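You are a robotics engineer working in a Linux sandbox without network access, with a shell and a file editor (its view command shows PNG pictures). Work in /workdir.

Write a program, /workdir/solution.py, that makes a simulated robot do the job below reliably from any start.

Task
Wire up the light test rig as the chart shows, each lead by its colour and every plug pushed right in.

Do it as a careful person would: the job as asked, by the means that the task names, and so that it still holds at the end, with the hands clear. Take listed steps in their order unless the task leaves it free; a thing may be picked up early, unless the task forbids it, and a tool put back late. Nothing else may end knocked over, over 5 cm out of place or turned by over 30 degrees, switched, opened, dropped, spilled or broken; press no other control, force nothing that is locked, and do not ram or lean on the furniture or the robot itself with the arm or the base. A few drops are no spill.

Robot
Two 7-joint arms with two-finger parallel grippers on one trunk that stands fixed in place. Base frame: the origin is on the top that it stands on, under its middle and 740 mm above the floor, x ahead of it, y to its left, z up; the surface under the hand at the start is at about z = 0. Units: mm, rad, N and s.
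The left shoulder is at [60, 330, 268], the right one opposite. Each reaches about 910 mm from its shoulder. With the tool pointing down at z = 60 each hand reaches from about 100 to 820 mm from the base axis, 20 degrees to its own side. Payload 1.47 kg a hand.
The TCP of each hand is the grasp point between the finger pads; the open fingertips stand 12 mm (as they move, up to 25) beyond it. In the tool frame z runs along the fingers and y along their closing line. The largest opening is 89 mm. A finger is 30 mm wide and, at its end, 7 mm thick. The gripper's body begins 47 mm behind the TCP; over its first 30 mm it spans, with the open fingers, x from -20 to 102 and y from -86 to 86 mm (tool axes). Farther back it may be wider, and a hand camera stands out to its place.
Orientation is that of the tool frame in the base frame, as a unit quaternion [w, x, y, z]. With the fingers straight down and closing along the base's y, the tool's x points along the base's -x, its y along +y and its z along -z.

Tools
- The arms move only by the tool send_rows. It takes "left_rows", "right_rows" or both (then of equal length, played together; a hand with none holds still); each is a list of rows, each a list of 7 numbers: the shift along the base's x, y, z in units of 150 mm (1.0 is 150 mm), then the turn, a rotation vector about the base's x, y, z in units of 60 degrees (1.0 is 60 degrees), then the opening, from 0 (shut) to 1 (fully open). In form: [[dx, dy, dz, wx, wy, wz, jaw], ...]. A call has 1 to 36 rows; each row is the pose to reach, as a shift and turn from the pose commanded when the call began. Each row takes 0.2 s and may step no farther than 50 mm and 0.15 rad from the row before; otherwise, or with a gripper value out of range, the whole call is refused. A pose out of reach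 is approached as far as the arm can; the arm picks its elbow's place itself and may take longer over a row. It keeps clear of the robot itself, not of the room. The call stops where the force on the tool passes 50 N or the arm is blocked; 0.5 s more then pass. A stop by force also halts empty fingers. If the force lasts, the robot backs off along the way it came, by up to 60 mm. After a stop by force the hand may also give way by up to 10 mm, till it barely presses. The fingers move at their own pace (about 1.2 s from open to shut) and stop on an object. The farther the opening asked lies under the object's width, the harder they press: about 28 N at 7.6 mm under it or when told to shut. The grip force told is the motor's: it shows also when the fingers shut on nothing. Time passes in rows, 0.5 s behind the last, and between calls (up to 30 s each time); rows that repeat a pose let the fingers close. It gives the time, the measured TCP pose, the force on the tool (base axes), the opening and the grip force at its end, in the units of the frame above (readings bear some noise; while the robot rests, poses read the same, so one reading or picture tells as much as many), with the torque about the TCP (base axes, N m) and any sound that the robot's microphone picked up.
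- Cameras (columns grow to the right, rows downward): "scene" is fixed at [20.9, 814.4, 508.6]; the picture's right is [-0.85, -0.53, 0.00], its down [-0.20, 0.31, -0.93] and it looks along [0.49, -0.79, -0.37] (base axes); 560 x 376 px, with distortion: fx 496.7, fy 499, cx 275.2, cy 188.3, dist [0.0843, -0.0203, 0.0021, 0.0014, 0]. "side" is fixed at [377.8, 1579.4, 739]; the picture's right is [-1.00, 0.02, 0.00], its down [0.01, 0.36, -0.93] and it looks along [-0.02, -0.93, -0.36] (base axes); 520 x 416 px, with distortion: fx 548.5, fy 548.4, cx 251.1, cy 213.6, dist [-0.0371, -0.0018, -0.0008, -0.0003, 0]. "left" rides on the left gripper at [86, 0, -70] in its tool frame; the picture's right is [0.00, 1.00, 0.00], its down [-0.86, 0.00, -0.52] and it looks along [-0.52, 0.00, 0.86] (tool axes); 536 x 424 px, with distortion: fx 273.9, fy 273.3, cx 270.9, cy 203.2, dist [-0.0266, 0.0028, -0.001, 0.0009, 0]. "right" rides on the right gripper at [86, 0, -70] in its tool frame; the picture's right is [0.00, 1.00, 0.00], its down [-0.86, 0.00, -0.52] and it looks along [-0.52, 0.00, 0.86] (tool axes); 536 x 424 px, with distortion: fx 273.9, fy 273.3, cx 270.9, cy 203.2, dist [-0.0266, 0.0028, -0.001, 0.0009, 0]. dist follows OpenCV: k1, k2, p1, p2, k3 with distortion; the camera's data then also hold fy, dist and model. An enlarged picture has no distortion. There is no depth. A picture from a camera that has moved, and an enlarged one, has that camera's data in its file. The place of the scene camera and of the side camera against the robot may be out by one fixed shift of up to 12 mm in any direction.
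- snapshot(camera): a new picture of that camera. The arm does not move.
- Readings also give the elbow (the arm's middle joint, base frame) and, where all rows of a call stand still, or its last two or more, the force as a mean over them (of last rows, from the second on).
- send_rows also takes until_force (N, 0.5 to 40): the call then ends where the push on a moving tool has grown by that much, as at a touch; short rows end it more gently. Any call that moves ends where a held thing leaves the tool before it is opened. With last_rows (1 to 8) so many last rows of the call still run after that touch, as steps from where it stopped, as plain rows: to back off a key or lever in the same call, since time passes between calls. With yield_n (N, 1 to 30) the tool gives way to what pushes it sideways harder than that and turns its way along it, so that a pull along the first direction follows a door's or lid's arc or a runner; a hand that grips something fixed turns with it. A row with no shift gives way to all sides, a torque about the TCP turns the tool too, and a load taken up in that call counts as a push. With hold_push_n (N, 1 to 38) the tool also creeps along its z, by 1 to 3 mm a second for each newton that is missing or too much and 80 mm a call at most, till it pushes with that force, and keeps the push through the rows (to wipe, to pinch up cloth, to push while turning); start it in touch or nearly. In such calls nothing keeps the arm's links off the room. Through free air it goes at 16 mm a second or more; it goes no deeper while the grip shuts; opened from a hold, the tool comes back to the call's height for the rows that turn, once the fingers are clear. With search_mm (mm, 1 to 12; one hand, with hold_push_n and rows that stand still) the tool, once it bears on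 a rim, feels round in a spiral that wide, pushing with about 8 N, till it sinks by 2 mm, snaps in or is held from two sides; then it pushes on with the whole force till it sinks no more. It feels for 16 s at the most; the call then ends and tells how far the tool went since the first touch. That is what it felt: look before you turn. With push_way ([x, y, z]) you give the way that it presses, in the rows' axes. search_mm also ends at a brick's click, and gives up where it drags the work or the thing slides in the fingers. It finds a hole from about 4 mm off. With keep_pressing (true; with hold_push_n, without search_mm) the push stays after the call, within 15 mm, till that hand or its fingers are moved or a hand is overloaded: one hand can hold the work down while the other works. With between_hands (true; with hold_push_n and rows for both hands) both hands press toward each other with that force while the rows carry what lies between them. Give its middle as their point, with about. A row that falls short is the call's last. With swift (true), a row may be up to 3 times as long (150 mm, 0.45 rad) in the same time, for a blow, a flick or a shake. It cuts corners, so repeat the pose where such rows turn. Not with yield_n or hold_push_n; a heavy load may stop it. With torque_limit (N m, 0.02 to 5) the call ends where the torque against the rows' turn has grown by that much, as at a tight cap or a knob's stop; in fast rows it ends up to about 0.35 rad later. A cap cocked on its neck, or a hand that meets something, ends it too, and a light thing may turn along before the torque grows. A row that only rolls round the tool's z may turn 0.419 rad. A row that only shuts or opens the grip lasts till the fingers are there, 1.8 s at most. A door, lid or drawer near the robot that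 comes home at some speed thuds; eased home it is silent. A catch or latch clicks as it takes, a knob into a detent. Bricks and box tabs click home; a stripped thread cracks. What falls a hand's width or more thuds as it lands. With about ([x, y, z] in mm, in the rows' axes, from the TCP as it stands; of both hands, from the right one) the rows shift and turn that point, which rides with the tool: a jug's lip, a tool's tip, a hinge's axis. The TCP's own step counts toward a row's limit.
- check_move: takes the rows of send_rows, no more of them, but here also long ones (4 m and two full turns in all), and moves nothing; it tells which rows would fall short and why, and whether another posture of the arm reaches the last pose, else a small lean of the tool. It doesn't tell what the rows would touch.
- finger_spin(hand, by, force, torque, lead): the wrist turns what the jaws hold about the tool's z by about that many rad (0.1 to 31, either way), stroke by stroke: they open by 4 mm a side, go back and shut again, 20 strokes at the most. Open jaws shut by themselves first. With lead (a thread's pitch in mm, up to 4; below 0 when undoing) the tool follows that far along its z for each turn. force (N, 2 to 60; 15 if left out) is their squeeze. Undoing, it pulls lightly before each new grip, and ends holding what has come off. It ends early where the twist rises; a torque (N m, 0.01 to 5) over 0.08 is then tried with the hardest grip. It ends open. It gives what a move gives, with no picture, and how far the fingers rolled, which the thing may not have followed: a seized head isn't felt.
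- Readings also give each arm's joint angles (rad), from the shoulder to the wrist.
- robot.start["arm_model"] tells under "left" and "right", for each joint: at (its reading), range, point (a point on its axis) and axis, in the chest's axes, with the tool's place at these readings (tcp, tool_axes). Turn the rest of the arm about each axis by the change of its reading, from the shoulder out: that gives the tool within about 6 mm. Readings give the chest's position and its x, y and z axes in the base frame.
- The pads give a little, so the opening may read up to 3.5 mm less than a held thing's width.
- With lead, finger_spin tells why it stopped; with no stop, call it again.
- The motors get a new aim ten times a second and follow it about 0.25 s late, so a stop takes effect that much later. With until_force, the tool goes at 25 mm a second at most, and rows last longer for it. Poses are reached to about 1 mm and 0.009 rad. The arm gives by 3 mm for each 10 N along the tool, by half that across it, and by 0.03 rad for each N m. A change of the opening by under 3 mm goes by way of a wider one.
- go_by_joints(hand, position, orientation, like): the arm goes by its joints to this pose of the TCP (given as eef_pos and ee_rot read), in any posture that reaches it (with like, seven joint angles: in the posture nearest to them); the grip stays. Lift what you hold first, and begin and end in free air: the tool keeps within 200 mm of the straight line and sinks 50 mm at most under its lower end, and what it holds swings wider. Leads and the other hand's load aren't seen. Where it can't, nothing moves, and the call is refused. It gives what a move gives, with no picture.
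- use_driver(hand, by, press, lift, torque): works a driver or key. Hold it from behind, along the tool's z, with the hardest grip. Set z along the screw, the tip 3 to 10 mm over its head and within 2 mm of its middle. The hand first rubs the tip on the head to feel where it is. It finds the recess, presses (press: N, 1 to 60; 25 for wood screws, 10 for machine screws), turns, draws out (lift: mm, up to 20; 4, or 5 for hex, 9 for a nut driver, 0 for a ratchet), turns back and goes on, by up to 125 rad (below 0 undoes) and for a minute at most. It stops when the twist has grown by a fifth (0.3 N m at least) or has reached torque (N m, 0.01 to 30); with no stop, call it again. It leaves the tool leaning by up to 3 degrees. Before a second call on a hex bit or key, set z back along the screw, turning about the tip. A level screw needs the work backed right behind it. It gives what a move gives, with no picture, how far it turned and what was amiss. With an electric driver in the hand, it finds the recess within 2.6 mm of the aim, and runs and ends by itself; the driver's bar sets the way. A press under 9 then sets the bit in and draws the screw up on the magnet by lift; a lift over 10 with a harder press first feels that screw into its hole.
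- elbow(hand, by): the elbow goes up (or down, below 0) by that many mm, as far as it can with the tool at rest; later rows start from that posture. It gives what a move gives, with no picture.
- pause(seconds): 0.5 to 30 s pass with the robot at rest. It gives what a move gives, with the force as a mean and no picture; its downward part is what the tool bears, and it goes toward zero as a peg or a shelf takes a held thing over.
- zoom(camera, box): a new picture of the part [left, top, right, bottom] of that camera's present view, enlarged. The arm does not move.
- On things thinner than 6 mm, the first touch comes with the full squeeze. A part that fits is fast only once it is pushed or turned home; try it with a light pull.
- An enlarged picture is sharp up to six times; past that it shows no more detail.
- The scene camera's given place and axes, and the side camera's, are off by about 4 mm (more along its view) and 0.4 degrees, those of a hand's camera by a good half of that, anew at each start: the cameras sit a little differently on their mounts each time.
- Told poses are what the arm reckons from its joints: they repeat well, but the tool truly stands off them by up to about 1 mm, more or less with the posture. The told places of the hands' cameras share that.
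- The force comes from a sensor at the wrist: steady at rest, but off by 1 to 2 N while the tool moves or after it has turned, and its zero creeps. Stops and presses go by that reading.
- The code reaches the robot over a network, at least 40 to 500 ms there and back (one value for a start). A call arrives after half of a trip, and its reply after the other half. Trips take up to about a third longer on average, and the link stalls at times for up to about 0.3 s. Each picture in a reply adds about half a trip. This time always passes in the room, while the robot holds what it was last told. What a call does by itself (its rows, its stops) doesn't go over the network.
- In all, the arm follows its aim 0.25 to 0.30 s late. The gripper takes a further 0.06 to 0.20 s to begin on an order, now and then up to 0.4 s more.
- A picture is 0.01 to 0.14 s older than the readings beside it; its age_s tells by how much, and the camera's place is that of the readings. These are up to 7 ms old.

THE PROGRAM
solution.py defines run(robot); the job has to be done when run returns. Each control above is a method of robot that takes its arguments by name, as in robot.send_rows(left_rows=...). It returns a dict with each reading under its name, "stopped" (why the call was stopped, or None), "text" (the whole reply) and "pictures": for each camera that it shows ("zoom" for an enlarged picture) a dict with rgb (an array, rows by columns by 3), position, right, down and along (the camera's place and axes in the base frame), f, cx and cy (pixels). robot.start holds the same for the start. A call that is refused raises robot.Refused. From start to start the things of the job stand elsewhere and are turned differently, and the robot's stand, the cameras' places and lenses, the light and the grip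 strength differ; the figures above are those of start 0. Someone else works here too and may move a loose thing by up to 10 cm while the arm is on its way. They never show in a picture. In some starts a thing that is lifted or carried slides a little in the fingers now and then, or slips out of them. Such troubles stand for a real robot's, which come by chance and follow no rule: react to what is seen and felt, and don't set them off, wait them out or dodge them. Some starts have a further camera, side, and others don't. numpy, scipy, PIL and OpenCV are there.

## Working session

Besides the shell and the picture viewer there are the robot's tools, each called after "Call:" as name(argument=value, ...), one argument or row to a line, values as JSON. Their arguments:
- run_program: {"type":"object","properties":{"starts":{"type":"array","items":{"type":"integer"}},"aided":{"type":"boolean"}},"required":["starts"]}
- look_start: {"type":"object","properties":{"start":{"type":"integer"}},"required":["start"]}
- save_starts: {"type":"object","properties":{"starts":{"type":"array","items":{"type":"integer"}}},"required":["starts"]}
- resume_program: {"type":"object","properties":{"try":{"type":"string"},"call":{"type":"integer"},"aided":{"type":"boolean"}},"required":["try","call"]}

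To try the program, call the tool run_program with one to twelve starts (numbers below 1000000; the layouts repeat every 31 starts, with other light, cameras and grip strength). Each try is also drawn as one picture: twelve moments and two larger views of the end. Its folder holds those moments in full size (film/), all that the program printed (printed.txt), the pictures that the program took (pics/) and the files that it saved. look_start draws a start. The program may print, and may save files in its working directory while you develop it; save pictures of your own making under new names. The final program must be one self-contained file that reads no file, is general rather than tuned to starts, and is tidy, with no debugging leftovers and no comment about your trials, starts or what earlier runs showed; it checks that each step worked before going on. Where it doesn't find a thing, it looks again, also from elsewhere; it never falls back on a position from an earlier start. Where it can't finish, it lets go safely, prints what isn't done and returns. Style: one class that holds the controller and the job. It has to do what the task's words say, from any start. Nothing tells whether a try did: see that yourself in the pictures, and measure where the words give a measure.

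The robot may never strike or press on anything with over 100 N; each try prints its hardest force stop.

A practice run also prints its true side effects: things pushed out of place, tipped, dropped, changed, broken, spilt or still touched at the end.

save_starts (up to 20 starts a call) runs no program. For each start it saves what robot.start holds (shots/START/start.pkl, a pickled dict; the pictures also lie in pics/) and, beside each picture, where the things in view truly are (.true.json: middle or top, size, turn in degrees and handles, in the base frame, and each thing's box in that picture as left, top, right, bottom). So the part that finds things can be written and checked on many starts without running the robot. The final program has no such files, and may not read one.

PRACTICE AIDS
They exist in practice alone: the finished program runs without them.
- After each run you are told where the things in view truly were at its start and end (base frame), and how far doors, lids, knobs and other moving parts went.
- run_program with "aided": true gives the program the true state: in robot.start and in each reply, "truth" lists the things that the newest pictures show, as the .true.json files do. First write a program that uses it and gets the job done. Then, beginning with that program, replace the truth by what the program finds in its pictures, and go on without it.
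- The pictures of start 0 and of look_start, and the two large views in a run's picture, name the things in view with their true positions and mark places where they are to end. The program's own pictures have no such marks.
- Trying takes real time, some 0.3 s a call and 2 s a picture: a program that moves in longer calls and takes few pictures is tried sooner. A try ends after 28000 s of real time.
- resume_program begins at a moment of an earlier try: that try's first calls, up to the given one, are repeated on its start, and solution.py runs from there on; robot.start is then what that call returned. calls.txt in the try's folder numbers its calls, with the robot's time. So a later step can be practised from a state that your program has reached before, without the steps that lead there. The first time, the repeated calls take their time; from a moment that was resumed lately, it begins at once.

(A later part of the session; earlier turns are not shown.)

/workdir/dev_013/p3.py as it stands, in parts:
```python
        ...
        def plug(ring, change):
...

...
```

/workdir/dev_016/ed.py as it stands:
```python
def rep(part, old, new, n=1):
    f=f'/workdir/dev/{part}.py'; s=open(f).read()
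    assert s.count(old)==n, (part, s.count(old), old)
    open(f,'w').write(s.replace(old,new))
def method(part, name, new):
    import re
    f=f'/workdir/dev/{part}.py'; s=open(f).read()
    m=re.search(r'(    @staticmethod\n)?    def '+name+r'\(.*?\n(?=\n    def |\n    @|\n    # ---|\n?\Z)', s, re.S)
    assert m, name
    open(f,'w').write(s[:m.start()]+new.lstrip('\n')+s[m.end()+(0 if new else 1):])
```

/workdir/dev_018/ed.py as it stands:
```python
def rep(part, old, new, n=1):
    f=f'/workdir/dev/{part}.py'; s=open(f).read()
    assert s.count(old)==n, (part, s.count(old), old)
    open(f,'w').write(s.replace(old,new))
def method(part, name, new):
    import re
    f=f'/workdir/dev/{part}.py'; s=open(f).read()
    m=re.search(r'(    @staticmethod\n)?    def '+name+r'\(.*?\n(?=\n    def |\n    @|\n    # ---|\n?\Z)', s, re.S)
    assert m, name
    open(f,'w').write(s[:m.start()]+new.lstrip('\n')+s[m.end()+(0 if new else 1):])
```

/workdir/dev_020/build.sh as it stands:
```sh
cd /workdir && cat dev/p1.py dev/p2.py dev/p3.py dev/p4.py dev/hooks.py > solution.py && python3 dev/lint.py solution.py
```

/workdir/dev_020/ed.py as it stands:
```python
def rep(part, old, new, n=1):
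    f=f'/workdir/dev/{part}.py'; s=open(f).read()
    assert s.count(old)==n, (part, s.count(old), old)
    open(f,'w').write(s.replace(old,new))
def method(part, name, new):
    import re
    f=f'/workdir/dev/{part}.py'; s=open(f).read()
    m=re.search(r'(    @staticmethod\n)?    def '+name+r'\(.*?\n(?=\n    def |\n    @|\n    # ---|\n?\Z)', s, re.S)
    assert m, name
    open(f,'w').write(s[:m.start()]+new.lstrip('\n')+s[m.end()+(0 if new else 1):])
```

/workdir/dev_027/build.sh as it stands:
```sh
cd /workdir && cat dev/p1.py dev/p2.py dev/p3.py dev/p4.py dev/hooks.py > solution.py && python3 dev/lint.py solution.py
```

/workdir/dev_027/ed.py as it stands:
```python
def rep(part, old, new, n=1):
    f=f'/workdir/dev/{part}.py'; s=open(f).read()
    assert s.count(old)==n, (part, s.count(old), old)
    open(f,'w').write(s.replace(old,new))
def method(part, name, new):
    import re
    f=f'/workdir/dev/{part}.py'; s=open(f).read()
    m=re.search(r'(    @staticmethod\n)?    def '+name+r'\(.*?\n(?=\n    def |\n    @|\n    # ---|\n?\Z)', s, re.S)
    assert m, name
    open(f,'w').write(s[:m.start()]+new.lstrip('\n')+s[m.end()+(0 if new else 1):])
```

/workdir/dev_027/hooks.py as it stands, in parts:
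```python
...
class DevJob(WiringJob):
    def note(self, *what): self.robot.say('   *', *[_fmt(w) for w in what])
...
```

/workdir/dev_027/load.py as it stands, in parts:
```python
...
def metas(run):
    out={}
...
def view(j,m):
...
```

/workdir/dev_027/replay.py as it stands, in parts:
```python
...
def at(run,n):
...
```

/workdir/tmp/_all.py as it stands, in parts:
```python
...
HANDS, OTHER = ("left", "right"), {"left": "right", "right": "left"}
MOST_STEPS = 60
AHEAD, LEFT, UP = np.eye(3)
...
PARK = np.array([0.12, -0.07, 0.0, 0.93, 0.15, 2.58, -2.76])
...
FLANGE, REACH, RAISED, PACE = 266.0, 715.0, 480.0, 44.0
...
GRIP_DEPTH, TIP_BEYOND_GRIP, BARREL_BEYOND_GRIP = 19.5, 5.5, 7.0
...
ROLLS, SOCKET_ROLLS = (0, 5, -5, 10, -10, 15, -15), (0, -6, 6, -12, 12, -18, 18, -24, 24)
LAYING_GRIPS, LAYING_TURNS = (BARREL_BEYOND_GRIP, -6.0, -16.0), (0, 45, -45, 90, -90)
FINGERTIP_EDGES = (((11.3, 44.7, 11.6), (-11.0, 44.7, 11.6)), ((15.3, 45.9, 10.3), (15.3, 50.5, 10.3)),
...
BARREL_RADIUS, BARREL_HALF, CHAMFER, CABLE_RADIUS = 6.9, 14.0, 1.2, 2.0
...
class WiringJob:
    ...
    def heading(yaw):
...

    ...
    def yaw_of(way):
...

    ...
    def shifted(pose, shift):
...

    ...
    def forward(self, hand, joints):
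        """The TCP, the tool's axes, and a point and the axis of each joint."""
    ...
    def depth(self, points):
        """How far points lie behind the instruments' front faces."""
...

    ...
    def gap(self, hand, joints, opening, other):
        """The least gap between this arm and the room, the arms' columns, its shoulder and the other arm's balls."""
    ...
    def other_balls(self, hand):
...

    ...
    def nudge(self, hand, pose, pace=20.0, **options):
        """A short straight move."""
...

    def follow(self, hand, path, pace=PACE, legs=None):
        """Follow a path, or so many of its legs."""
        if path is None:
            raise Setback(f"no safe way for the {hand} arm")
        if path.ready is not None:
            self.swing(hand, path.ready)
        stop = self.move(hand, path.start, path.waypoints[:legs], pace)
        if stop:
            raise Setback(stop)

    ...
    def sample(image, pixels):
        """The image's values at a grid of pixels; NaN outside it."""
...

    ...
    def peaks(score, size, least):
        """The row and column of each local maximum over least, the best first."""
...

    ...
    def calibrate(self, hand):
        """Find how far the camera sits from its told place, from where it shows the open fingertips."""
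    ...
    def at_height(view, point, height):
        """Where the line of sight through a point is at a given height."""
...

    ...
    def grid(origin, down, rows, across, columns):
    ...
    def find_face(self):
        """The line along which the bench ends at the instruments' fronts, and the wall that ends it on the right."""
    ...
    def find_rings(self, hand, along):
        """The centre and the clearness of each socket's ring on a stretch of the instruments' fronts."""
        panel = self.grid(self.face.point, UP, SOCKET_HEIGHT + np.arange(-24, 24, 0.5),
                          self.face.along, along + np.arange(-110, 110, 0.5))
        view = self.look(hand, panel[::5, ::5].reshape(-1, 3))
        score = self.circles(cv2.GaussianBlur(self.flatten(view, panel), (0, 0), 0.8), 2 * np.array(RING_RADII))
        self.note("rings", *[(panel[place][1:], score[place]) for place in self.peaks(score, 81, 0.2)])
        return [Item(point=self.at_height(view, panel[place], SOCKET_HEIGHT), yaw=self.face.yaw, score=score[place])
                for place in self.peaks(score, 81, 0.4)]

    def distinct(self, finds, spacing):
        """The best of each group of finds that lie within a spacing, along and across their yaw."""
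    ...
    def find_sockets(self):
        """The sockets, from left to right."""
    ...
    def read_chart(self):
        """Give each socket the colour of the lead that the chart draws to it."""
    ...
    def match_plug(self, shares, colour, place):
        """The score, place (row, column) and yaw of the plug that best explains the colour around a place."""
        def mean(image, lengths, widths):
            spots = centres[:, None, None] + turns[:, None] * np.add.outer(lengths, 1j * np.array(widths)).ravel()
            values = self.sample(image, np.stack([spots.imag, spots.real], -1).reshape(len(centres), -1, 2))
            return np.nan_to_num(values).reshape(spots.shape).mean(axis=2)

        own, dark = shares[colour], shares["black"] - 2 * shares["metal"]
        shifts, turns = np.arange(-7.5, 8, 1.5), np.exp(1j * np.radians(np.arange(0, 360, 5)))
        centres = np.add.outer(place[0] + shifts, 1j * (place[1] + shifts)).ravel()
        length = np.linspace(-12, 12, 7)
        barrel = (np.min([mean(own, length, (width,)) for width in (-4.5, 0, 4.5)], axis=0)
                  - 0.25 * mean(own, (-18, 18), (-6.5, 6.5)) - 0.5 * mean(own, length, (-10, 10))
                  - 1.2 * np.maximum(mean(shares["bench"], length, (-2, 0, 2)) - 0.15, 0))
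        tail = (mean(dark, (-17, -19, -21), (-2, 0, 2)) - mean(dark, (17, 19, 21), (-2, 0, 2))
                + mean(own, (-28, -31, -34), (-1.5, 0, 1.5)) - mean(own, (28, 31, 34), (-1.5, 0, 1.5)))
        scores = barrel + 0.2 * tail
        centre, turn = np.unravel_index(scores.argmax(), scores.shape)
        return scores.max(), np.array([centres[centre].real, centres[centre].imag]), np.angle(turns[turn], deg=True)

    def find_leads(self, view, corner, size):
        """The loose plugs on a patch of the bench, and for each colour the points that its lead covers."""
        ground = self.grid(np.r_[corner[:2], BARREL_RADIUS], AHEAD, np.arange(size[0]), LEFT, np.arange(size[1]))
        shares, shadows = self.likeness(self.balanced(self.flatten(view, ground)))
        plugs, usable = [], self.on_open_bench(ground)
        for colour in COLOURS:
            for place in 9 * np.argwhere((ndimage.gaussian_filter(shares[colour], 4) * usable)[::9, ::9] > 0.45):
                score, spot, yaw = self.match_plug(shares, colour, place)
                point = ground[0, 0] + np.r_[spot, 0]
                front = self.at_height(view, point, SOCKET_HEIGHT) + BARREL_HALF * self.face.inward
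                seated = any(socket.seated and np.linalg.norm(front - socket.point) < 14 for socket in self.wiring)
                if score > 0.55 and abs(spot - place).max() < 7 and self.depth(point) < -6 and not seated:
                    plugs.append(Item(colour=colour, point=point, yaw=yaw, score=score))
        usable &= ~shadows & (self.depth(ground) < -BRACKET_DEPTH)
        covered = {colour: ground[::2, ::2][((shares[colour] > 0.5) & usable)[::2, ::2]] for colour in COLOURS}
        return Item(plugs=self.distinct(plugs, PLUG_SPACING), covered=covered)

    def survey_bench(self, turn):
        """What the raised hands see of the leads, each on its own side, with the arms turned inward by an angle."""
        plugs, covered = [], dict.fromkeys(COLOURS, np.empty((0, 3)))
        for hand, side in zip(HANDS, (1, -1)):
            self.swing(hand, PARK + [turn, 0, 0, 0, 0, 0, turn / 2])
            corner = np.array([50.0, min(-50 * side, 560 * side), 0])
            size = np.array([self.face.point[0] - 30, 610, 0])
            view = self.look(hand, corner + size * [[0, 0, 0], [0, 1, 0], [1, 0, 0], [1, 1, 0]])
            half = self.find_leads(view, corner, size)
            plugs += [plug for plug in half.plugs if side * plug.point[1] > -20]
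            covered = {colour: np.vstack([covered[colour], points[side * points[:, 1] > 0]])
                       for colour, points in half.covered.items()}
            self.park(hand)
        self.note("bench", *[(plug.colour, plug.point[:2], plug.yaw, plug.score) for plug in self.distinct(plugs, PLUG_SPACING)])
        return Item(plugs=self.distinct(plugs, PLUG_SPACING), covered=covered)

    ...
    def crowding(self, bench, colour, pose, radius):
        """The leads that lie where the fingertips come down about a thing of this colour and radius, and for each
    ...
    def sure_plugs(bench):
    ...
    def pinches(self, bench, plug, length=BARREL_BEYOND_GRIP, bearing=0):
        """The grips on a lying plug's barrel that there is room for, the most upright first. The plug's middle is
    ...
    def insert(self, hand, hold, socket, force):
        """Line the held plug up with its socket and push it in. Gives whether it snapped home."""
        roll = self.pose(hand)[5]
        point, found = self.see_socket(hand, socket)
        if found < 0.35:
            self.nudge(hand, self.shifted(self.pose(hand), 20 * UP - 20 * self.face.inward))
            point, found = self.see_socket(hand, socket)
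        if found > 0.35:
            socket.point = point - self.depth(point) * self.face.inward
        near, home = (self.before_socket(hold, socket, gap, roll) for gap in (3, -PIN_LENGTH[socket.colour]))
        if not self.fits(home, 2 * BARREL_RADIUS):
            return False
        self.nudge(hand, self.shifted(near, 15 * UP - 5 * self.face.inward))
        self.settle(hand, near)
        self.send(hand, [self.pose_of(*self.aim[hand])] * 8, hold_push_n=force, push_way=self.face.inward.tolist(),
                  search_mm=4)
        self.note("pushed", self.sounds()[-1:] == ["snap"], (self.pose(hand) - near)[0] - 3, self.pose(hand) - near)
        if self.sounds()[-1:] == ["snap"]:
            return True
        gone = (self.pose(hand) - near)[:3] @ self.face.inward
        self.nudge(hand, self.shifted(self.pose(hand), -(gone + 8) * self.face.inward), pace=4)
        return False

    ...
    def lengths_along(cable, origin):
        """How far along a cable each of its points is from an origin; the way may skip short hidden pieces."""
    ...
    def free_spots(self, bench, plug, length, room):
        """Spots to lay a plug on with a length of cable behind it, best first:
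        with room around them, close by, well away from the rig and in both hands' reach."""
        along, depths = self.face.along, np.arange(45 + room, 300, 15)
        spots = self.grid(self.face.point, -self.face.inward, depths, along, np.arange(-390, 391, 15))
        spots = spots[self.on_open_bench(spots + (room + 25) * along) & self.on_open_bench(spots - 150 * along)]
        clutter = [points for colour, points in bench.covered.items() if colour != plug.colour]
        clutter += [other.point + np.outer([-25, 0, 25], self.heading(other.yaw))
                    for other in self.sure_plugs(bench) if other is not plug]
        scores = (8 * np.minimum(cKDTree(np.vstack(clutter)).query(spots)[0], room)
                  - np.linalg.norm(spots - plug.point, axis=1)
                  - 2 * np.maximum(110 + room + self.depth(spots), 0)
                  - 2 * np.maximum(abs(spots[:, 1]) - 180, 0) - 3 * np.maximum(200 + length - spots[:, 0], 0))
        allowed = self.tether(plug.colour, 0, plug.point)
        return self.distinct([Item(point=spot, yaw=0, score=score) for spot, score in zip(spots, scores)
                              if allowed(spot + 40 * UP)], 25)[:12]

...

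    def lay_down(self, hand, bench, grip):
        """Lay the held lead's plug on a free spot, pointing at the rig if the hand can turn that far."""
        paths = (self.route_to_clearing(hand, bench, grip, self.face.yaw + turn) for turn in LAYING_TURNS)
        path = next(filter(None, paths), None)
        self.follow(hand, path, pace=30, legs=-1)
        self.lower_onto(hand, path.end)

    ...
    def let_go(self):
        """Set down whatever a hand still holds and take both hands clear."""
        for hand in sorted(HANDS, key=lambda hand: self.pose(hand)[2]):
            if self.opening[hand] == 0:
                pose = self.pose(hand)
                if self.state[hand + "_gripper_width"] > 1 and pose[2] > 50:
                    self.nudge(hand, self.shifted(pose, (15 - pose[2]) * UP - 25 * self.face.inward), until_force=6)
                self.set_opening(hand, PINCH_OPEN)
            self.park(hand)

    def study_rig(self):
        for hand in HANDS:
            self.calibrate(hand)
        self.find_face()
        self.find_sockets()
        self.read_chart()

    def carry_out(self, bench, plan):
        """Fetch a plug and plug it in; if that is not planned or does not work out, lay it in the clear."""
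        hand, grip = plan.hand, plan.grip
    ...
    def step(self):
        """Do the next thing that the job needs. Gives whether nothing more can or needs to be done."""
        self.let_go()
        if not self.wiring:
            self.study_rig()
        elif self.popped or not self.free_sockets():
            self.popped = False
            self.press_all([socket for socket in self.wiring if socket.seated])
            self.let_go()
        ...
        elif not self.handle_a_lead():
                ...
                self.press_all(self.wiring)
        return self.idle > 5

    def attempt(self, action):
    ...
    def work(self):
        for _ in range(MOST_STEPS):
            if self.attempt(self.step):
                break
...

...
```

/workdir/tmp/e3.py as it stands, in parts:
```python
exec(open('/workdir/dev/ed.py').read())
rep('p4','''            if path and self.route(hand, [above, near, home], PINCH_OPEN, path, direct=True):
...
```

```bash
cd /workdir && cat > tmp/feat.py <<'EOF'
exec(open('/workdir/dev/load.py').read())
import glob
from multiprocessing import Pool
class J(WiringJob):
    def likeness(s,im):
        r=super().likeness(im); s.sh=r[0]; return r
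def one(d):
    run=d.split('/')[-1]; M=metas(run); out=[]; j=J.__new__(J); seen=set()
    for k,m in M.items():
        kind=m['who'].split('<')[0]
        if kind not in('survey_bench','see_plug') or not m['truth']: continue
        keep,loc=pickle.load(open(f'{d}/s{k:03d}.pkl','rb')); j.__dict__.update(keep)
        corner,size=(loc['corner'],loc['size']) if kind=='survey_bench' else (loc['plug'].point-60,(120,120))
        v=view(j,m); b=j.find_leads(v,corner,size)
        T=[(x['name'].split()[0],j.at_height(v,np.array(x['centre']),6.9)) for x in m['truth'] if x['name'].split()[1:]==['plug']]
        for q in b.plugs:
            if kind=='survey_bench' and (1 if m['cam']=='left' else -1)*q.point[1]<-20: continue
            if kind=='see_plug' and np.linalg.norm(q.point-loc['plug'].point)>30: continue
            true=any(c==q.colour and np.linalg.norm(q.point[:2]-p[:2])<11 for c,p in T)
            g=j.grid(q.point-np.r_[corner[:2],0],j.heading(q.yaw),np.arange(-45.,46),j.heading(q.yaw+90),np.arange(-25.,26))[...,1::-1]
            out.append((run,k,kind,q.colour,q.score,true,q.point,{n:np.nan_to_num(j.sample(j.sh[c].astype(np.float32),g)).astype(np.float16) for n,c in (('own',q.colour),('metal','metal'),('bench','bench'),('black','black'))}))
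    return out
if __name__=='__main__':
    with Pool(2) as p: R=sum(p.map(one,sorted(glob.glob('/workdir/runs/027_start*')),1),[])
    pickle.dump(R,open('/workdir/tmp/feat.pkl','wb')); print(len(R))
EOF
time OMP_NUM_THREADS=1 OPENBLAS_NUM_THREADS=1 python3 tmp/feat.py
```

```text
1061
real	2m4.571s
user	3m57.879s
sys	0m1.044s
```

```bash
cd /workdir && cat > tmp/feat2.py <<'EOF'
import pickle,numpy as np,cv2
np.set_printoptions(precision=2,suppress=True,linewidth=170)
R=pickle.load(open('/workdir/tmp/feat.pkl','rb'))
def mean(im,L,W): return float(im[np.ix_(np.array(L)+45,np.array(W)+25)].astype(float).mean())
U={}
for r in R: U.setdefault((r[0],r[2],r[3],tuple((r[6][:2]/6).round())),r)
B=[r for r in U.values() if r[3]=='black']
for kind in ('survey_bench','see_plug'):
  for true in (True,False):
    S=[r for r in B if r[5]==true and r[2]==kind and (true or r[4]>0.65)]
    F=np.array([[r[4],mean(r[7]['own'],(19,22,25),(-3,0,3)),mean(r[7]['own'],(19,22),(-5,5)),max(mean(r[7]['metal'],range(15,29),(w,)) for w in range(-3,4)),min(mean(r[7]['own'],range(-12,13,4),(w,)) for w in(-6,6))] for r in S])
    print(kind,true,len(S)); print(np.percentile(F,[0,5,25,50,75,95,100],axis=0).T)
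EOF
python3 tmp/feat2.py
```

```text
survey_bench True 101
[[0.67 0.77 0.94 1.1  1.16 1.26 1.34]
 [0.   0.04 0.21 0.32 0.36 0.45 0.57]
 [0.   0.04 0.09 0.17 0.25 0.44 0.61]
 [0.   0.   0.   0.14 0.52 0.68 0.78]
 [0.36 0.41 0.53 0.67 0.83 0.94 0.99]]
survey_bench False 51
[[0.65 0.66 0.69 0.76 0.84 0.91 1.03]
 [0.   0.02 0.03 0.12 0.46 0.78 0.96]
 [0.   0.02 0.04 0.09 0.59 0.97 1.  ]
 [0.   0.   0.   0.   0.   0.01 0.41]
 [0.15 0.2  0.32 0.57 0.75 0.84 0.88]]
see_plug True 29
[[0.9  0.99 1.11 1.15 1.21 1.26 1.28]
 [0.03 0.07 0.09 0.14 0.19 0.27 0.3 ]
 [0.02 0.02 0.04 0.06 0.09 0.11 0.12]
 [0.   0.   0.07 0.17 0.32 0.48 0.51]
 [0.24 0.32 0.51 0.67 0.8  0.89 0.9 ]]
see_plug False 4
[[0.71 0.71 0.73 0.82 0.91 0.94 0.94]
 [0.   0.01 0.07 0.22 0.43 0.64 0.69]
 [0.   0.03 0.12 0.29 0.53 0.81 0.87]
 [0.   0.   0.   0.   0.   0.   0.  ]
 [0.13 0.14 0.17 0.27 0.41 0.51 0.53]]
```

```bash
cd /workdir && cat >> tmp/feat2.py <<'EOF'
print()
for r in sorted([r for r in U.values() if not r[5] and r[4]>0.7],key=lambda r:(r[0],r[1])): print(r[0][9:],r[1],r[2][:3],r[3],r[6][:2].round(),f"{r[4]:.2f} {mean(r[7]['own'],(19,22),(-5,-2,2,5)):.2f}",end=' | ')
print(); print('weak true')
for r in sorted([r for r in U.values() if r[5] and r[4]-max(mean(r[7]['own'],(19,22),(-5,-2,2,5))-.4,0)<0.8],key=lambda r:(r[0],r[1])): print(r[0][9:],r[1],r[2][:3],r[3],r[6][:2].round(),f"{r[4]:.2f} {mean(r[7]['own'],(19,22),(-5,-2,2,5)):.2f}",end=' | ')
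EOF
python3 tmp/feat2.py | tail -4; cat > tmp/fg.py <<'EOF'
exec(open('/workdir/dev/replay.py').read())
j,v,loc=at('021_start46',27)
for turn,nod in ((0,0),(.45,0),(.45,.1),(.45,.15),(.9,0),(.9,.2),(.9,.3)):
    q=PARK+[turn,0,0,0,0,-nod,turn/2]; tcp,ax=j.forward('left',q)[:2]; cam=tcp+ax@[86,0,-70]
    hit=lambda p:(cam+(p-cam)*(7-cam[2])/(p[2]-cam[2]))[:2].round()
    along,down,right=ax@[-.52,0,.86],ax@[-.86,0,-.52],ax@[0,1,0]
    print(turn,nod,cam.round(),[hit(tcp+ax@[11,y,22]) for y in (-20,20)],'top',[hit(cam+along-.74*down+s*.98*right) for s in (-1,1)], j.gap('left',q,88,j.other_balls('left')).round())
EOF
python3 tmp/fg.py
```

```text
125 103 sur yellow [206.  40.] 1.02 0.01 | 125 124 sur black [340.  67.] 1.03 0.18 | 125 293 sur black [300.  91.] 0.90 0.04 | 125 325 sur black [252. 104.] 0.82 0.66 | 125 329 see black [252. 100.] 0.71 0.57 | 125 341 sur black [245. 108.] 0.84 0.79 | 125 348 sur black [228. 115.] 0.78 0.92 | 125 364 see black [221. 116.] 0.94 0.00 | 125 395 sur black [244. 128.] 0.80 0.80 | 125 395 sur black [200. 134.] 0.76 0.56 | 125 415 sur black [239. 130.] 0.74 0.87 | 125 471 sur black [197. 109.] 0.71 0.79 | 125 480 sur black [119. 126.] 0.73 0.34 | 125 480 sur black [197. 112.] 0.72 0.81 | 125 483 sur black [432. 114.] 0.95 0.03 | 125 483 sur black [446. 270.] 0.78 0.12 | 125 486 sur black [436. -88.] 0.85 0.07 | 125 486 sur black [ 442. -116.] 0.72 0.04 | 125 489 sur black [354.  34.] 0.87 0.04 | 125 489 sur black [418. 193.] 0.85 0.04 | 125 489 sur black [376.  64.] 0.83 0.06 | 125 489 sur black [404. 169.] 0.76 0.03 | 125 492 sur black [342. -22.] 0.82 0.07 | 125 492 sur black [368. -36.] 0.76 0.08 | 125 492 sur black [ 428. -234.] 0.75 0.04 | 125 492 sur black [440. -16.] 0.75 0.21 | 125 492 sur black [ 432. -203.] 0.73 0.19 | 125 572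 see black [128. 118.] 0.74 0.65 | 125 599 sur black [119. 150.] 0.86 0.34 | 125 611 sur black [132. 150.] 0.70 0.60 | 125 628 sur black [203. 162.] 0.92 0.66 | 125 628 sur black [160. 170.] 0.77 0.77 | 125 640 sur black [172. 168.] 0.82 0.95 | 125 674 sur black [194. 104.] 0.78 0.92 | 125 674 sur black [114. 142.] 0.77 0.37 | 134 49 sur blue [ 304. -154.] 0.80 0.42 | 134 66 sur black [ 446. -390.] 0.86 0.06 | 134 129 sur black [ 448. -395.] 0.88 0.02 | 134 149 sur black [ 444. -395.] 0.86 0.03 | 138 65 see black [262. 214.] 0.90 0.13 | 138 111 sur black [292. 190.] 0.76 0.14 | 138 111 sur yellow [304. 172.] 0.72 0.12 | 193 112 sur yellow [344.  28.] 0.76 0.20 | 193 113 sur black [ 450. -413.] 0.82 0.04 | 193 148 sur black [ 450. -408.] 0.82 0.05 | 193 284 see yellow [316. -17.] 0.72 0.20 | 193 290 sur yellow [314. -16.] 0.72 0.66 | 193 304 sur yellow [305. -14.] 0.76 0.00 | 198 89 sur black [ 448. -410.] 0.84 0.04 | 
weak true
125 89 sur black [347.  54.] 0.73 0.09 | 125 325 sur black [311.  64.] 0.68 0.03 | 125 358 sur black [318.  67.] 0.67 0.06 | 125 415 sur black [314.  98.] 0.81 0.49 | 125 443 sur black [344. 120.] 0.80 0.08 | 125 471 sur black [275. 104.] 0.79 0.49 | 125 471 sur black [269.  88.] 0.78 0.54 | 125 480 sur black [272.  85.] 0.76 0.42 | 125 483 sur black [278.  84.] 0.77 0.40 | 125 489 sur black [282.  85.] 0.75 0.42 | 0 0 [235. 263. 683.] [array([512., 182.]), array([476., 423.])] top [array([  31., -348.]), array([-138.,  793.])] 184.0
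0.45 0 [185. 175. 682.] [array([442.,  78.]), array([471., 322.])] top [array([-128., -296.]), array([-59., 861.])] 187.0
0.45 0.1 [198. 164. 678.] [array([521.,  24.]), array([542., 276.])] top [array([ -58., -355.]), array([ 19., 750.])] 187.0
0.45 0.15 [205. 158. 677.] [array([563.,  -4.]), array([579., 253.])] top [array([ -24., -387.]), array([ 54., 702.])] 187.0
0.9 0 [ 97. 119. 680.] [array([353.,   1.]), array([447., 234.])] top [array([-267., -209.]), array([ 45., 922.])] 196.0
0.9 0.2 [112.  87. 677.] [array([ 456., -160.]), array([530.,  93.])] top [array([-204., -392.]), array([109., 642.])] 197.0
0.9 0.3 [120.  71. 678.] [array([ 519., -249.]), array([582.,  21.])] top [array([-176., -499.]), array([140., 533.])] 201.0
```

```bash
cd /workdir && cat > tmp/e4.py <<'EOF'
exec(open('/workdir/dev/ed.py').read())
rep('p3','''                  - 1.2 * np.maximum(mean(shares["bench"], length, (-2, 0, 2)) - 0.15, 0))
''','''                  - 1.2 * np.maximum(mean(shares["bench"], length, (-2, 0, 2)) - 0.15, 0)
                  - 1.2 * np.maximum(mean(own, (19, 22), (-5, -2, 2, 5)) - 0.5, 0))
''')
rep('p3','''                if score > 0.55 and abs(spot - place).max() < 7 and self.depth(point) < -6 and not seated:
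''','''                score -= 0.1 * max(self.depth(point) + 13, 0)
                if score > 0.55 and abs(spot - place).max() < 7 and not seated:
''')
rep('p3','PARK + [turn, 0, 0, 0, 0, 0, turn / 2]','PARK + [turn, 0, 0, 0, 0, -turn / 3, turn / 2]')
rep('p3','''        self.note("rings", *[(panel[place][1:], score[place]) for place in self.peaks(score, 81, 0.2)])
''','')
rep('p3','self.peaks(score, 81, 0.4)]','self.peaks(score, 81, 0.55)]')
method('p4','grips','''
    def cable_grips(self, bench, plug):
        """Grips on a plug's cable, nearest first."""
        cable = bench.covered[plug.colour]
        for other in self.sure_plugs(bench):
            cable = cable[np.linalg.norm(cable - other.point, axis=1) > 20]
        lengths = 25 + self.lengths_along(cable, plug.point - 25 * self.heading(plug.yaw))
        places = [Item(point=point, yaw=0, score=-length) for point, length in zip(cable, lengths) if 46 < length < 300]
        for place in self.distinct(places, 9):
            piece = cable[np.linalg.norm(cable - place.point, axis=1) < 11]
            for yaw in self.yaw_of(np.linalg.svd(piece - piece.mean(axis=0))[2][0]) + np.array([0, 180]):
                pose = np.r_[piece.mean(axis=0)[:2], TIP_BEYOND_GRIP - 1, yaw, 0, 0]
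                if len(piece) > 7 and not self.crowding(bench, plug.colour, pose, CABLE_RADIUS):
                    yield Item(plug=plug, pose=pose, length=-place.score, take=self.pinch_cable,
                               bearing=self.yaw_of(plug.point - pose[:3]) - yaw)

    def grips(self, bench, plug):
        """Grips to move a plug by. Those at its nose come last, as they hook a lead that lies across its tail."""
        def on_barrel(*lengths):
            for length, bearing in itertools.product(lengths, (0, 180)):
                yield from itertools.islice(self.pinches(bench, plug, length, bearing), 3)

        return itertools.chain(on_barrel(BARREL_BEYOND_GRIP), self.cable_grips(bench, plug), on_barrel(*NOSE_GRIPS))
''')
rep('p1','LAYING_GRIPS, LAYING_TURNS = (BARREL_BEYOND_GRIP, -6.0, -16.0),','NOSE_GRIPS, LAYING_TURNS = (-6.0, -16.0),')
rep('p4','''        clutter += [other.point + np.outer([-25, 0, 25], self.heading(other.yaw))
                    for other in self.sure_plugs(bench) if other is not plug]
''','''        clutter += [other.point + np.outer([-25, 0, 25], self.heading(other.yaw)) for other in bench.plugs]
''')
rep('p1','''    def follow(self, hand, path, pace=PACE, legs=None):''','''    def follow(self, hand, path, legs=None, **options):''')
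rep('p1','''path.waypoints[:legs], pace)''','''path.waypoints[:legs], **options)''')
rep('p4','''self.follow(hand, path, pace=30, legs=-1)''','''self.follow(hand, path, legs=-1, until_force=5)''')
rep('p1','MOST_STEPS = 60','MOST_STEPS = 100')
rep('p4','''    def study_rig(self):
        for hand in HANDS:
            self.calibrate(hand)
        self.find_face()
        self.find_sockets()
        self.read_chart()
''','''    def study_rig(self):
        self.idle += 1
        for hand in HANDS:
            self.calibrate(hand)
        self.find_face()
        self.find_sockets()
        self.read_chart()
        self.idle = 0
''')
EOF
python3 tmp/e4.py && sh dev/build.sh && OMP_NUM_THREADS=1 python3 tmp/feat.py && python3 tmp/feat2.py | tail -3; cat tmp/reg.py; grep -n 'def step' -B1 -A3 dev/hooks.py
```

```text
1042
125 103 sur yellow [206.  40.] 1.02 0.01 | 125 124 sur black [340.  67.] 1.03 0.18 | 125 293 sur black [300.  91.] 0.90 0.04 | 125 364 see black [221. 116.] 0.94 0.00 | 125 374 see black [227. 114.] 1.05 0.00 | 125 378 sur black [256. 103.] 0.75 0.55 | 125 395 sur black [240. 130.] 0.79 0.40 | 125 415 sur black [236. 132.] 0.72 0.42 | 125 480 sur black [119. 126.] 0.73 0.34 | 125 483 sur black [432. 114.] 0.95 0.03 | 125 486 sur black [436. -88.] 0.85 0.07 | 125 486 sur black [ 442. -116.] 0.72 0.04 | 125 489 sur black [354.  34.] 0.87 0.04 | 125 489 sur black [418. 193.] 0.85 0.04 | 125 489 sur black [376.  64.] 0.83 0.06 | 125 489 sur black [404. 169.] 0.76 0.03 | 125 492 sur black [342. -22.] 0.82 0.07 | 125 492 sur black [368. -36.] 0.76 0.08 | 125 492 sur black [ 428. -234.] 0.75 0.04 | 125 492 sur black [440. -16.] 0.75 0.21 | 125 492 sur black [ 432. -203.] 0.73 0.19 | 125 572 see black [125. 118.] 0.73 0.44 | 125 599 sur black [119. 150.] 0.86 0.34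 | 125 628 sur black [208. 160.] 0.85 0.54 | 125 674 sur black [114. 142.] 0.77 0.37 | 125 674 sur black [184. 110.] 0.73 0.48 | 134 49 sur blue [ 304. -154.] 0.80 0.42 | 138 65 see black [262. 214.] 0.90 0.13 | 138 111 sur black [292. 190.] 0.76 0.14 | 138 111 sur yellow [304. 172.] 0.72 0.12 | 193 112 sur yellow [344.  28.] 0.76 0.20 | 193 272 sur yellow [322. -22.] 0.77 0.44 | 193 284 see yellow [316. -17.] 0.72 0.20 | 193 303 sur yellow [311. -18.] 0.70 0.00 | 
weak true
125 89 sur black [347.  54.] 0.73 0.09 | 125 325 sur black [311.  64.] 0.68 0.03 | 125 358 sur black [318.  67.] 0.67 0.06 | 125 415 sur black [314.  98.] 0.81 0.49 | 125 443 sur black [344. 120.] 0.80 0.08 | 125 471 sur black [275. 104.] 0.79 0.49 | 125 471 sur black [270.  86.] 0.77 0.35 | 125 483 sur black [278.  84.] 0.77 0.40 | 125 489 sur black [282.  85.] 0.75 0.42 | exec(open('dev/replay.py').read())
import re,glob,time
from multiprocessing import Pool
def one(d):
    run=d.split('/')[-1]; L=open(d+'/log.txt').read(); out=[]
    for m in re.finditer(r'#(\d+) [^\n]*\n   \* bench[^\n]*\n   \* plan (\w+) (\w+) \[[^\n]*\] (\d+) ([\d.]+)',L):
        if float(m.group(5))==0: continue
        j,b=survey(run,int(m.group(1))); lead=[l for l in j.leads(b) if l.colour==m.group(3)][0]; Why.why.clear(); p=j.plan_plugging(b,lead)
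        if p is None: out.append(f'#{m.group(1)} {m.group(3)}{m.group(4)} NONE {[len(list(j.pinches(b,q))) for q in lead.plugs]} {Why.why.most_common(2)}')
        elif abs(p.cost-float(m.group(5)))>4: out.append(f'{m.group(2)[0]}{m.group(4)}:{float(m.group(5)):.0f}>{p.hand[0]}{p.socket.number}:{p.cost:.0f}')
    return run+' '+' '.join(out)
with Pool(2) as p: print('\n'.join(p.map(one,sorted(glob.glob(f'/workdir/runs/{sys.argv[1]}_start*')))))
55-        return view
56:    def step(self):
57-        if _time.time() - self.robot.t0 > LIMIT: self.note('TIME LIMIT'); return True
58-        return super().step()
59-LIMIT = 2200
```

```bash
cd /workdir && python3 - <<'EOF'
import re,glob,numpy as np
for who in ('set_opening<shut<pinch_cable','set_opening<shut<pinch_plug',' lay_down'):
    F=[np.linalg.norm([float(x) for x in m.split()]) for f in glob.glob('runs/02*_start*/log.txt') for m in re.findall(re.escape(who)+r' n=\d+ \[.*?\] F\[(.*?)\]',open(f).read())]
    print(who,len(F),np.sort(F)[::-1][:12].round(1))
exec(open('/workdir/dev/ed.py').read())
rep('p4','''        """Do the next thing that the job needs. Gives whether nothing more can or needs to be done."""''','''        """Do the next thing that the job needs. Gives whether the job is done."""''')
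rep('p4','''        return self.idle > 5
''','''        return False
''')
rep('p4','''            if self.attempt(self.step):''','''            if self.attempt(self.step) or self.idle > 5:''')
EOF
sed -i 's/^LIMIT = .*/LIMIT = 3000/' dev/hooks.py; sh dev/build.sh; grep -h 'changed by' runs/027_start125/log.txt | head -1 | cut -c1-300
```

```text
set_opening<shut<pinch_cable 72 [3.4 2.9 2.8 2.8 2.7 2.4 2.3 2.3 2.2 2.1 2.  1.8]
set_opening<shut<pinch_plug 509 [13.7  7.5  6.   3.5  3.3  3.2  3.   3.   2.9  2.8  2.8  2.5]
 lay_down 209 [15.8 10.1  7.5  6.9  5.   4.   3.2  3.2  3.1  2.6  2.5  2.2]
#95 t=165.7 (272) left lower_onto<pinch_cable n=5 [157.8 -1.9 5.6 -152.1 0.11 -0.03] F[0.4 -0.10 0.7] w13.7 q ['stopped in row 5 (left hand): the force on the tool changed by as much as was asked; the commanded pose now li']
```

```bash
cd /workdir && python3 - <<'EOF'
exec(open('/workdir/dev/ed.py').read())
rep('p4','legs=-1, until_force=5)','legs=-1, until_force=7)')
rep('p4','''                pose = self.pose(hand)
                if self.state[hand + "_gripper_width"] > 1 and pose[2] > 50:
                    self.nudge(hand, self.shifted(pose, (15 - pose[2]) * UP - 25 * self.face.inward), until_force=6)
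''','''                pose = self.pose(hand)
                back = np.clip(70 + self.depth(pose[:3]), 0, 30) * self.face.inward
                if self.state[hand + "_gripper_width"] > 1 and pose[2] > 20:
                    self.nudge(hand, self.shifted(pose, (15 - pose[2]) * UP - back), until_force=9)
''')
EOF
sh dev/build.sh
```

```text
(no output)
```

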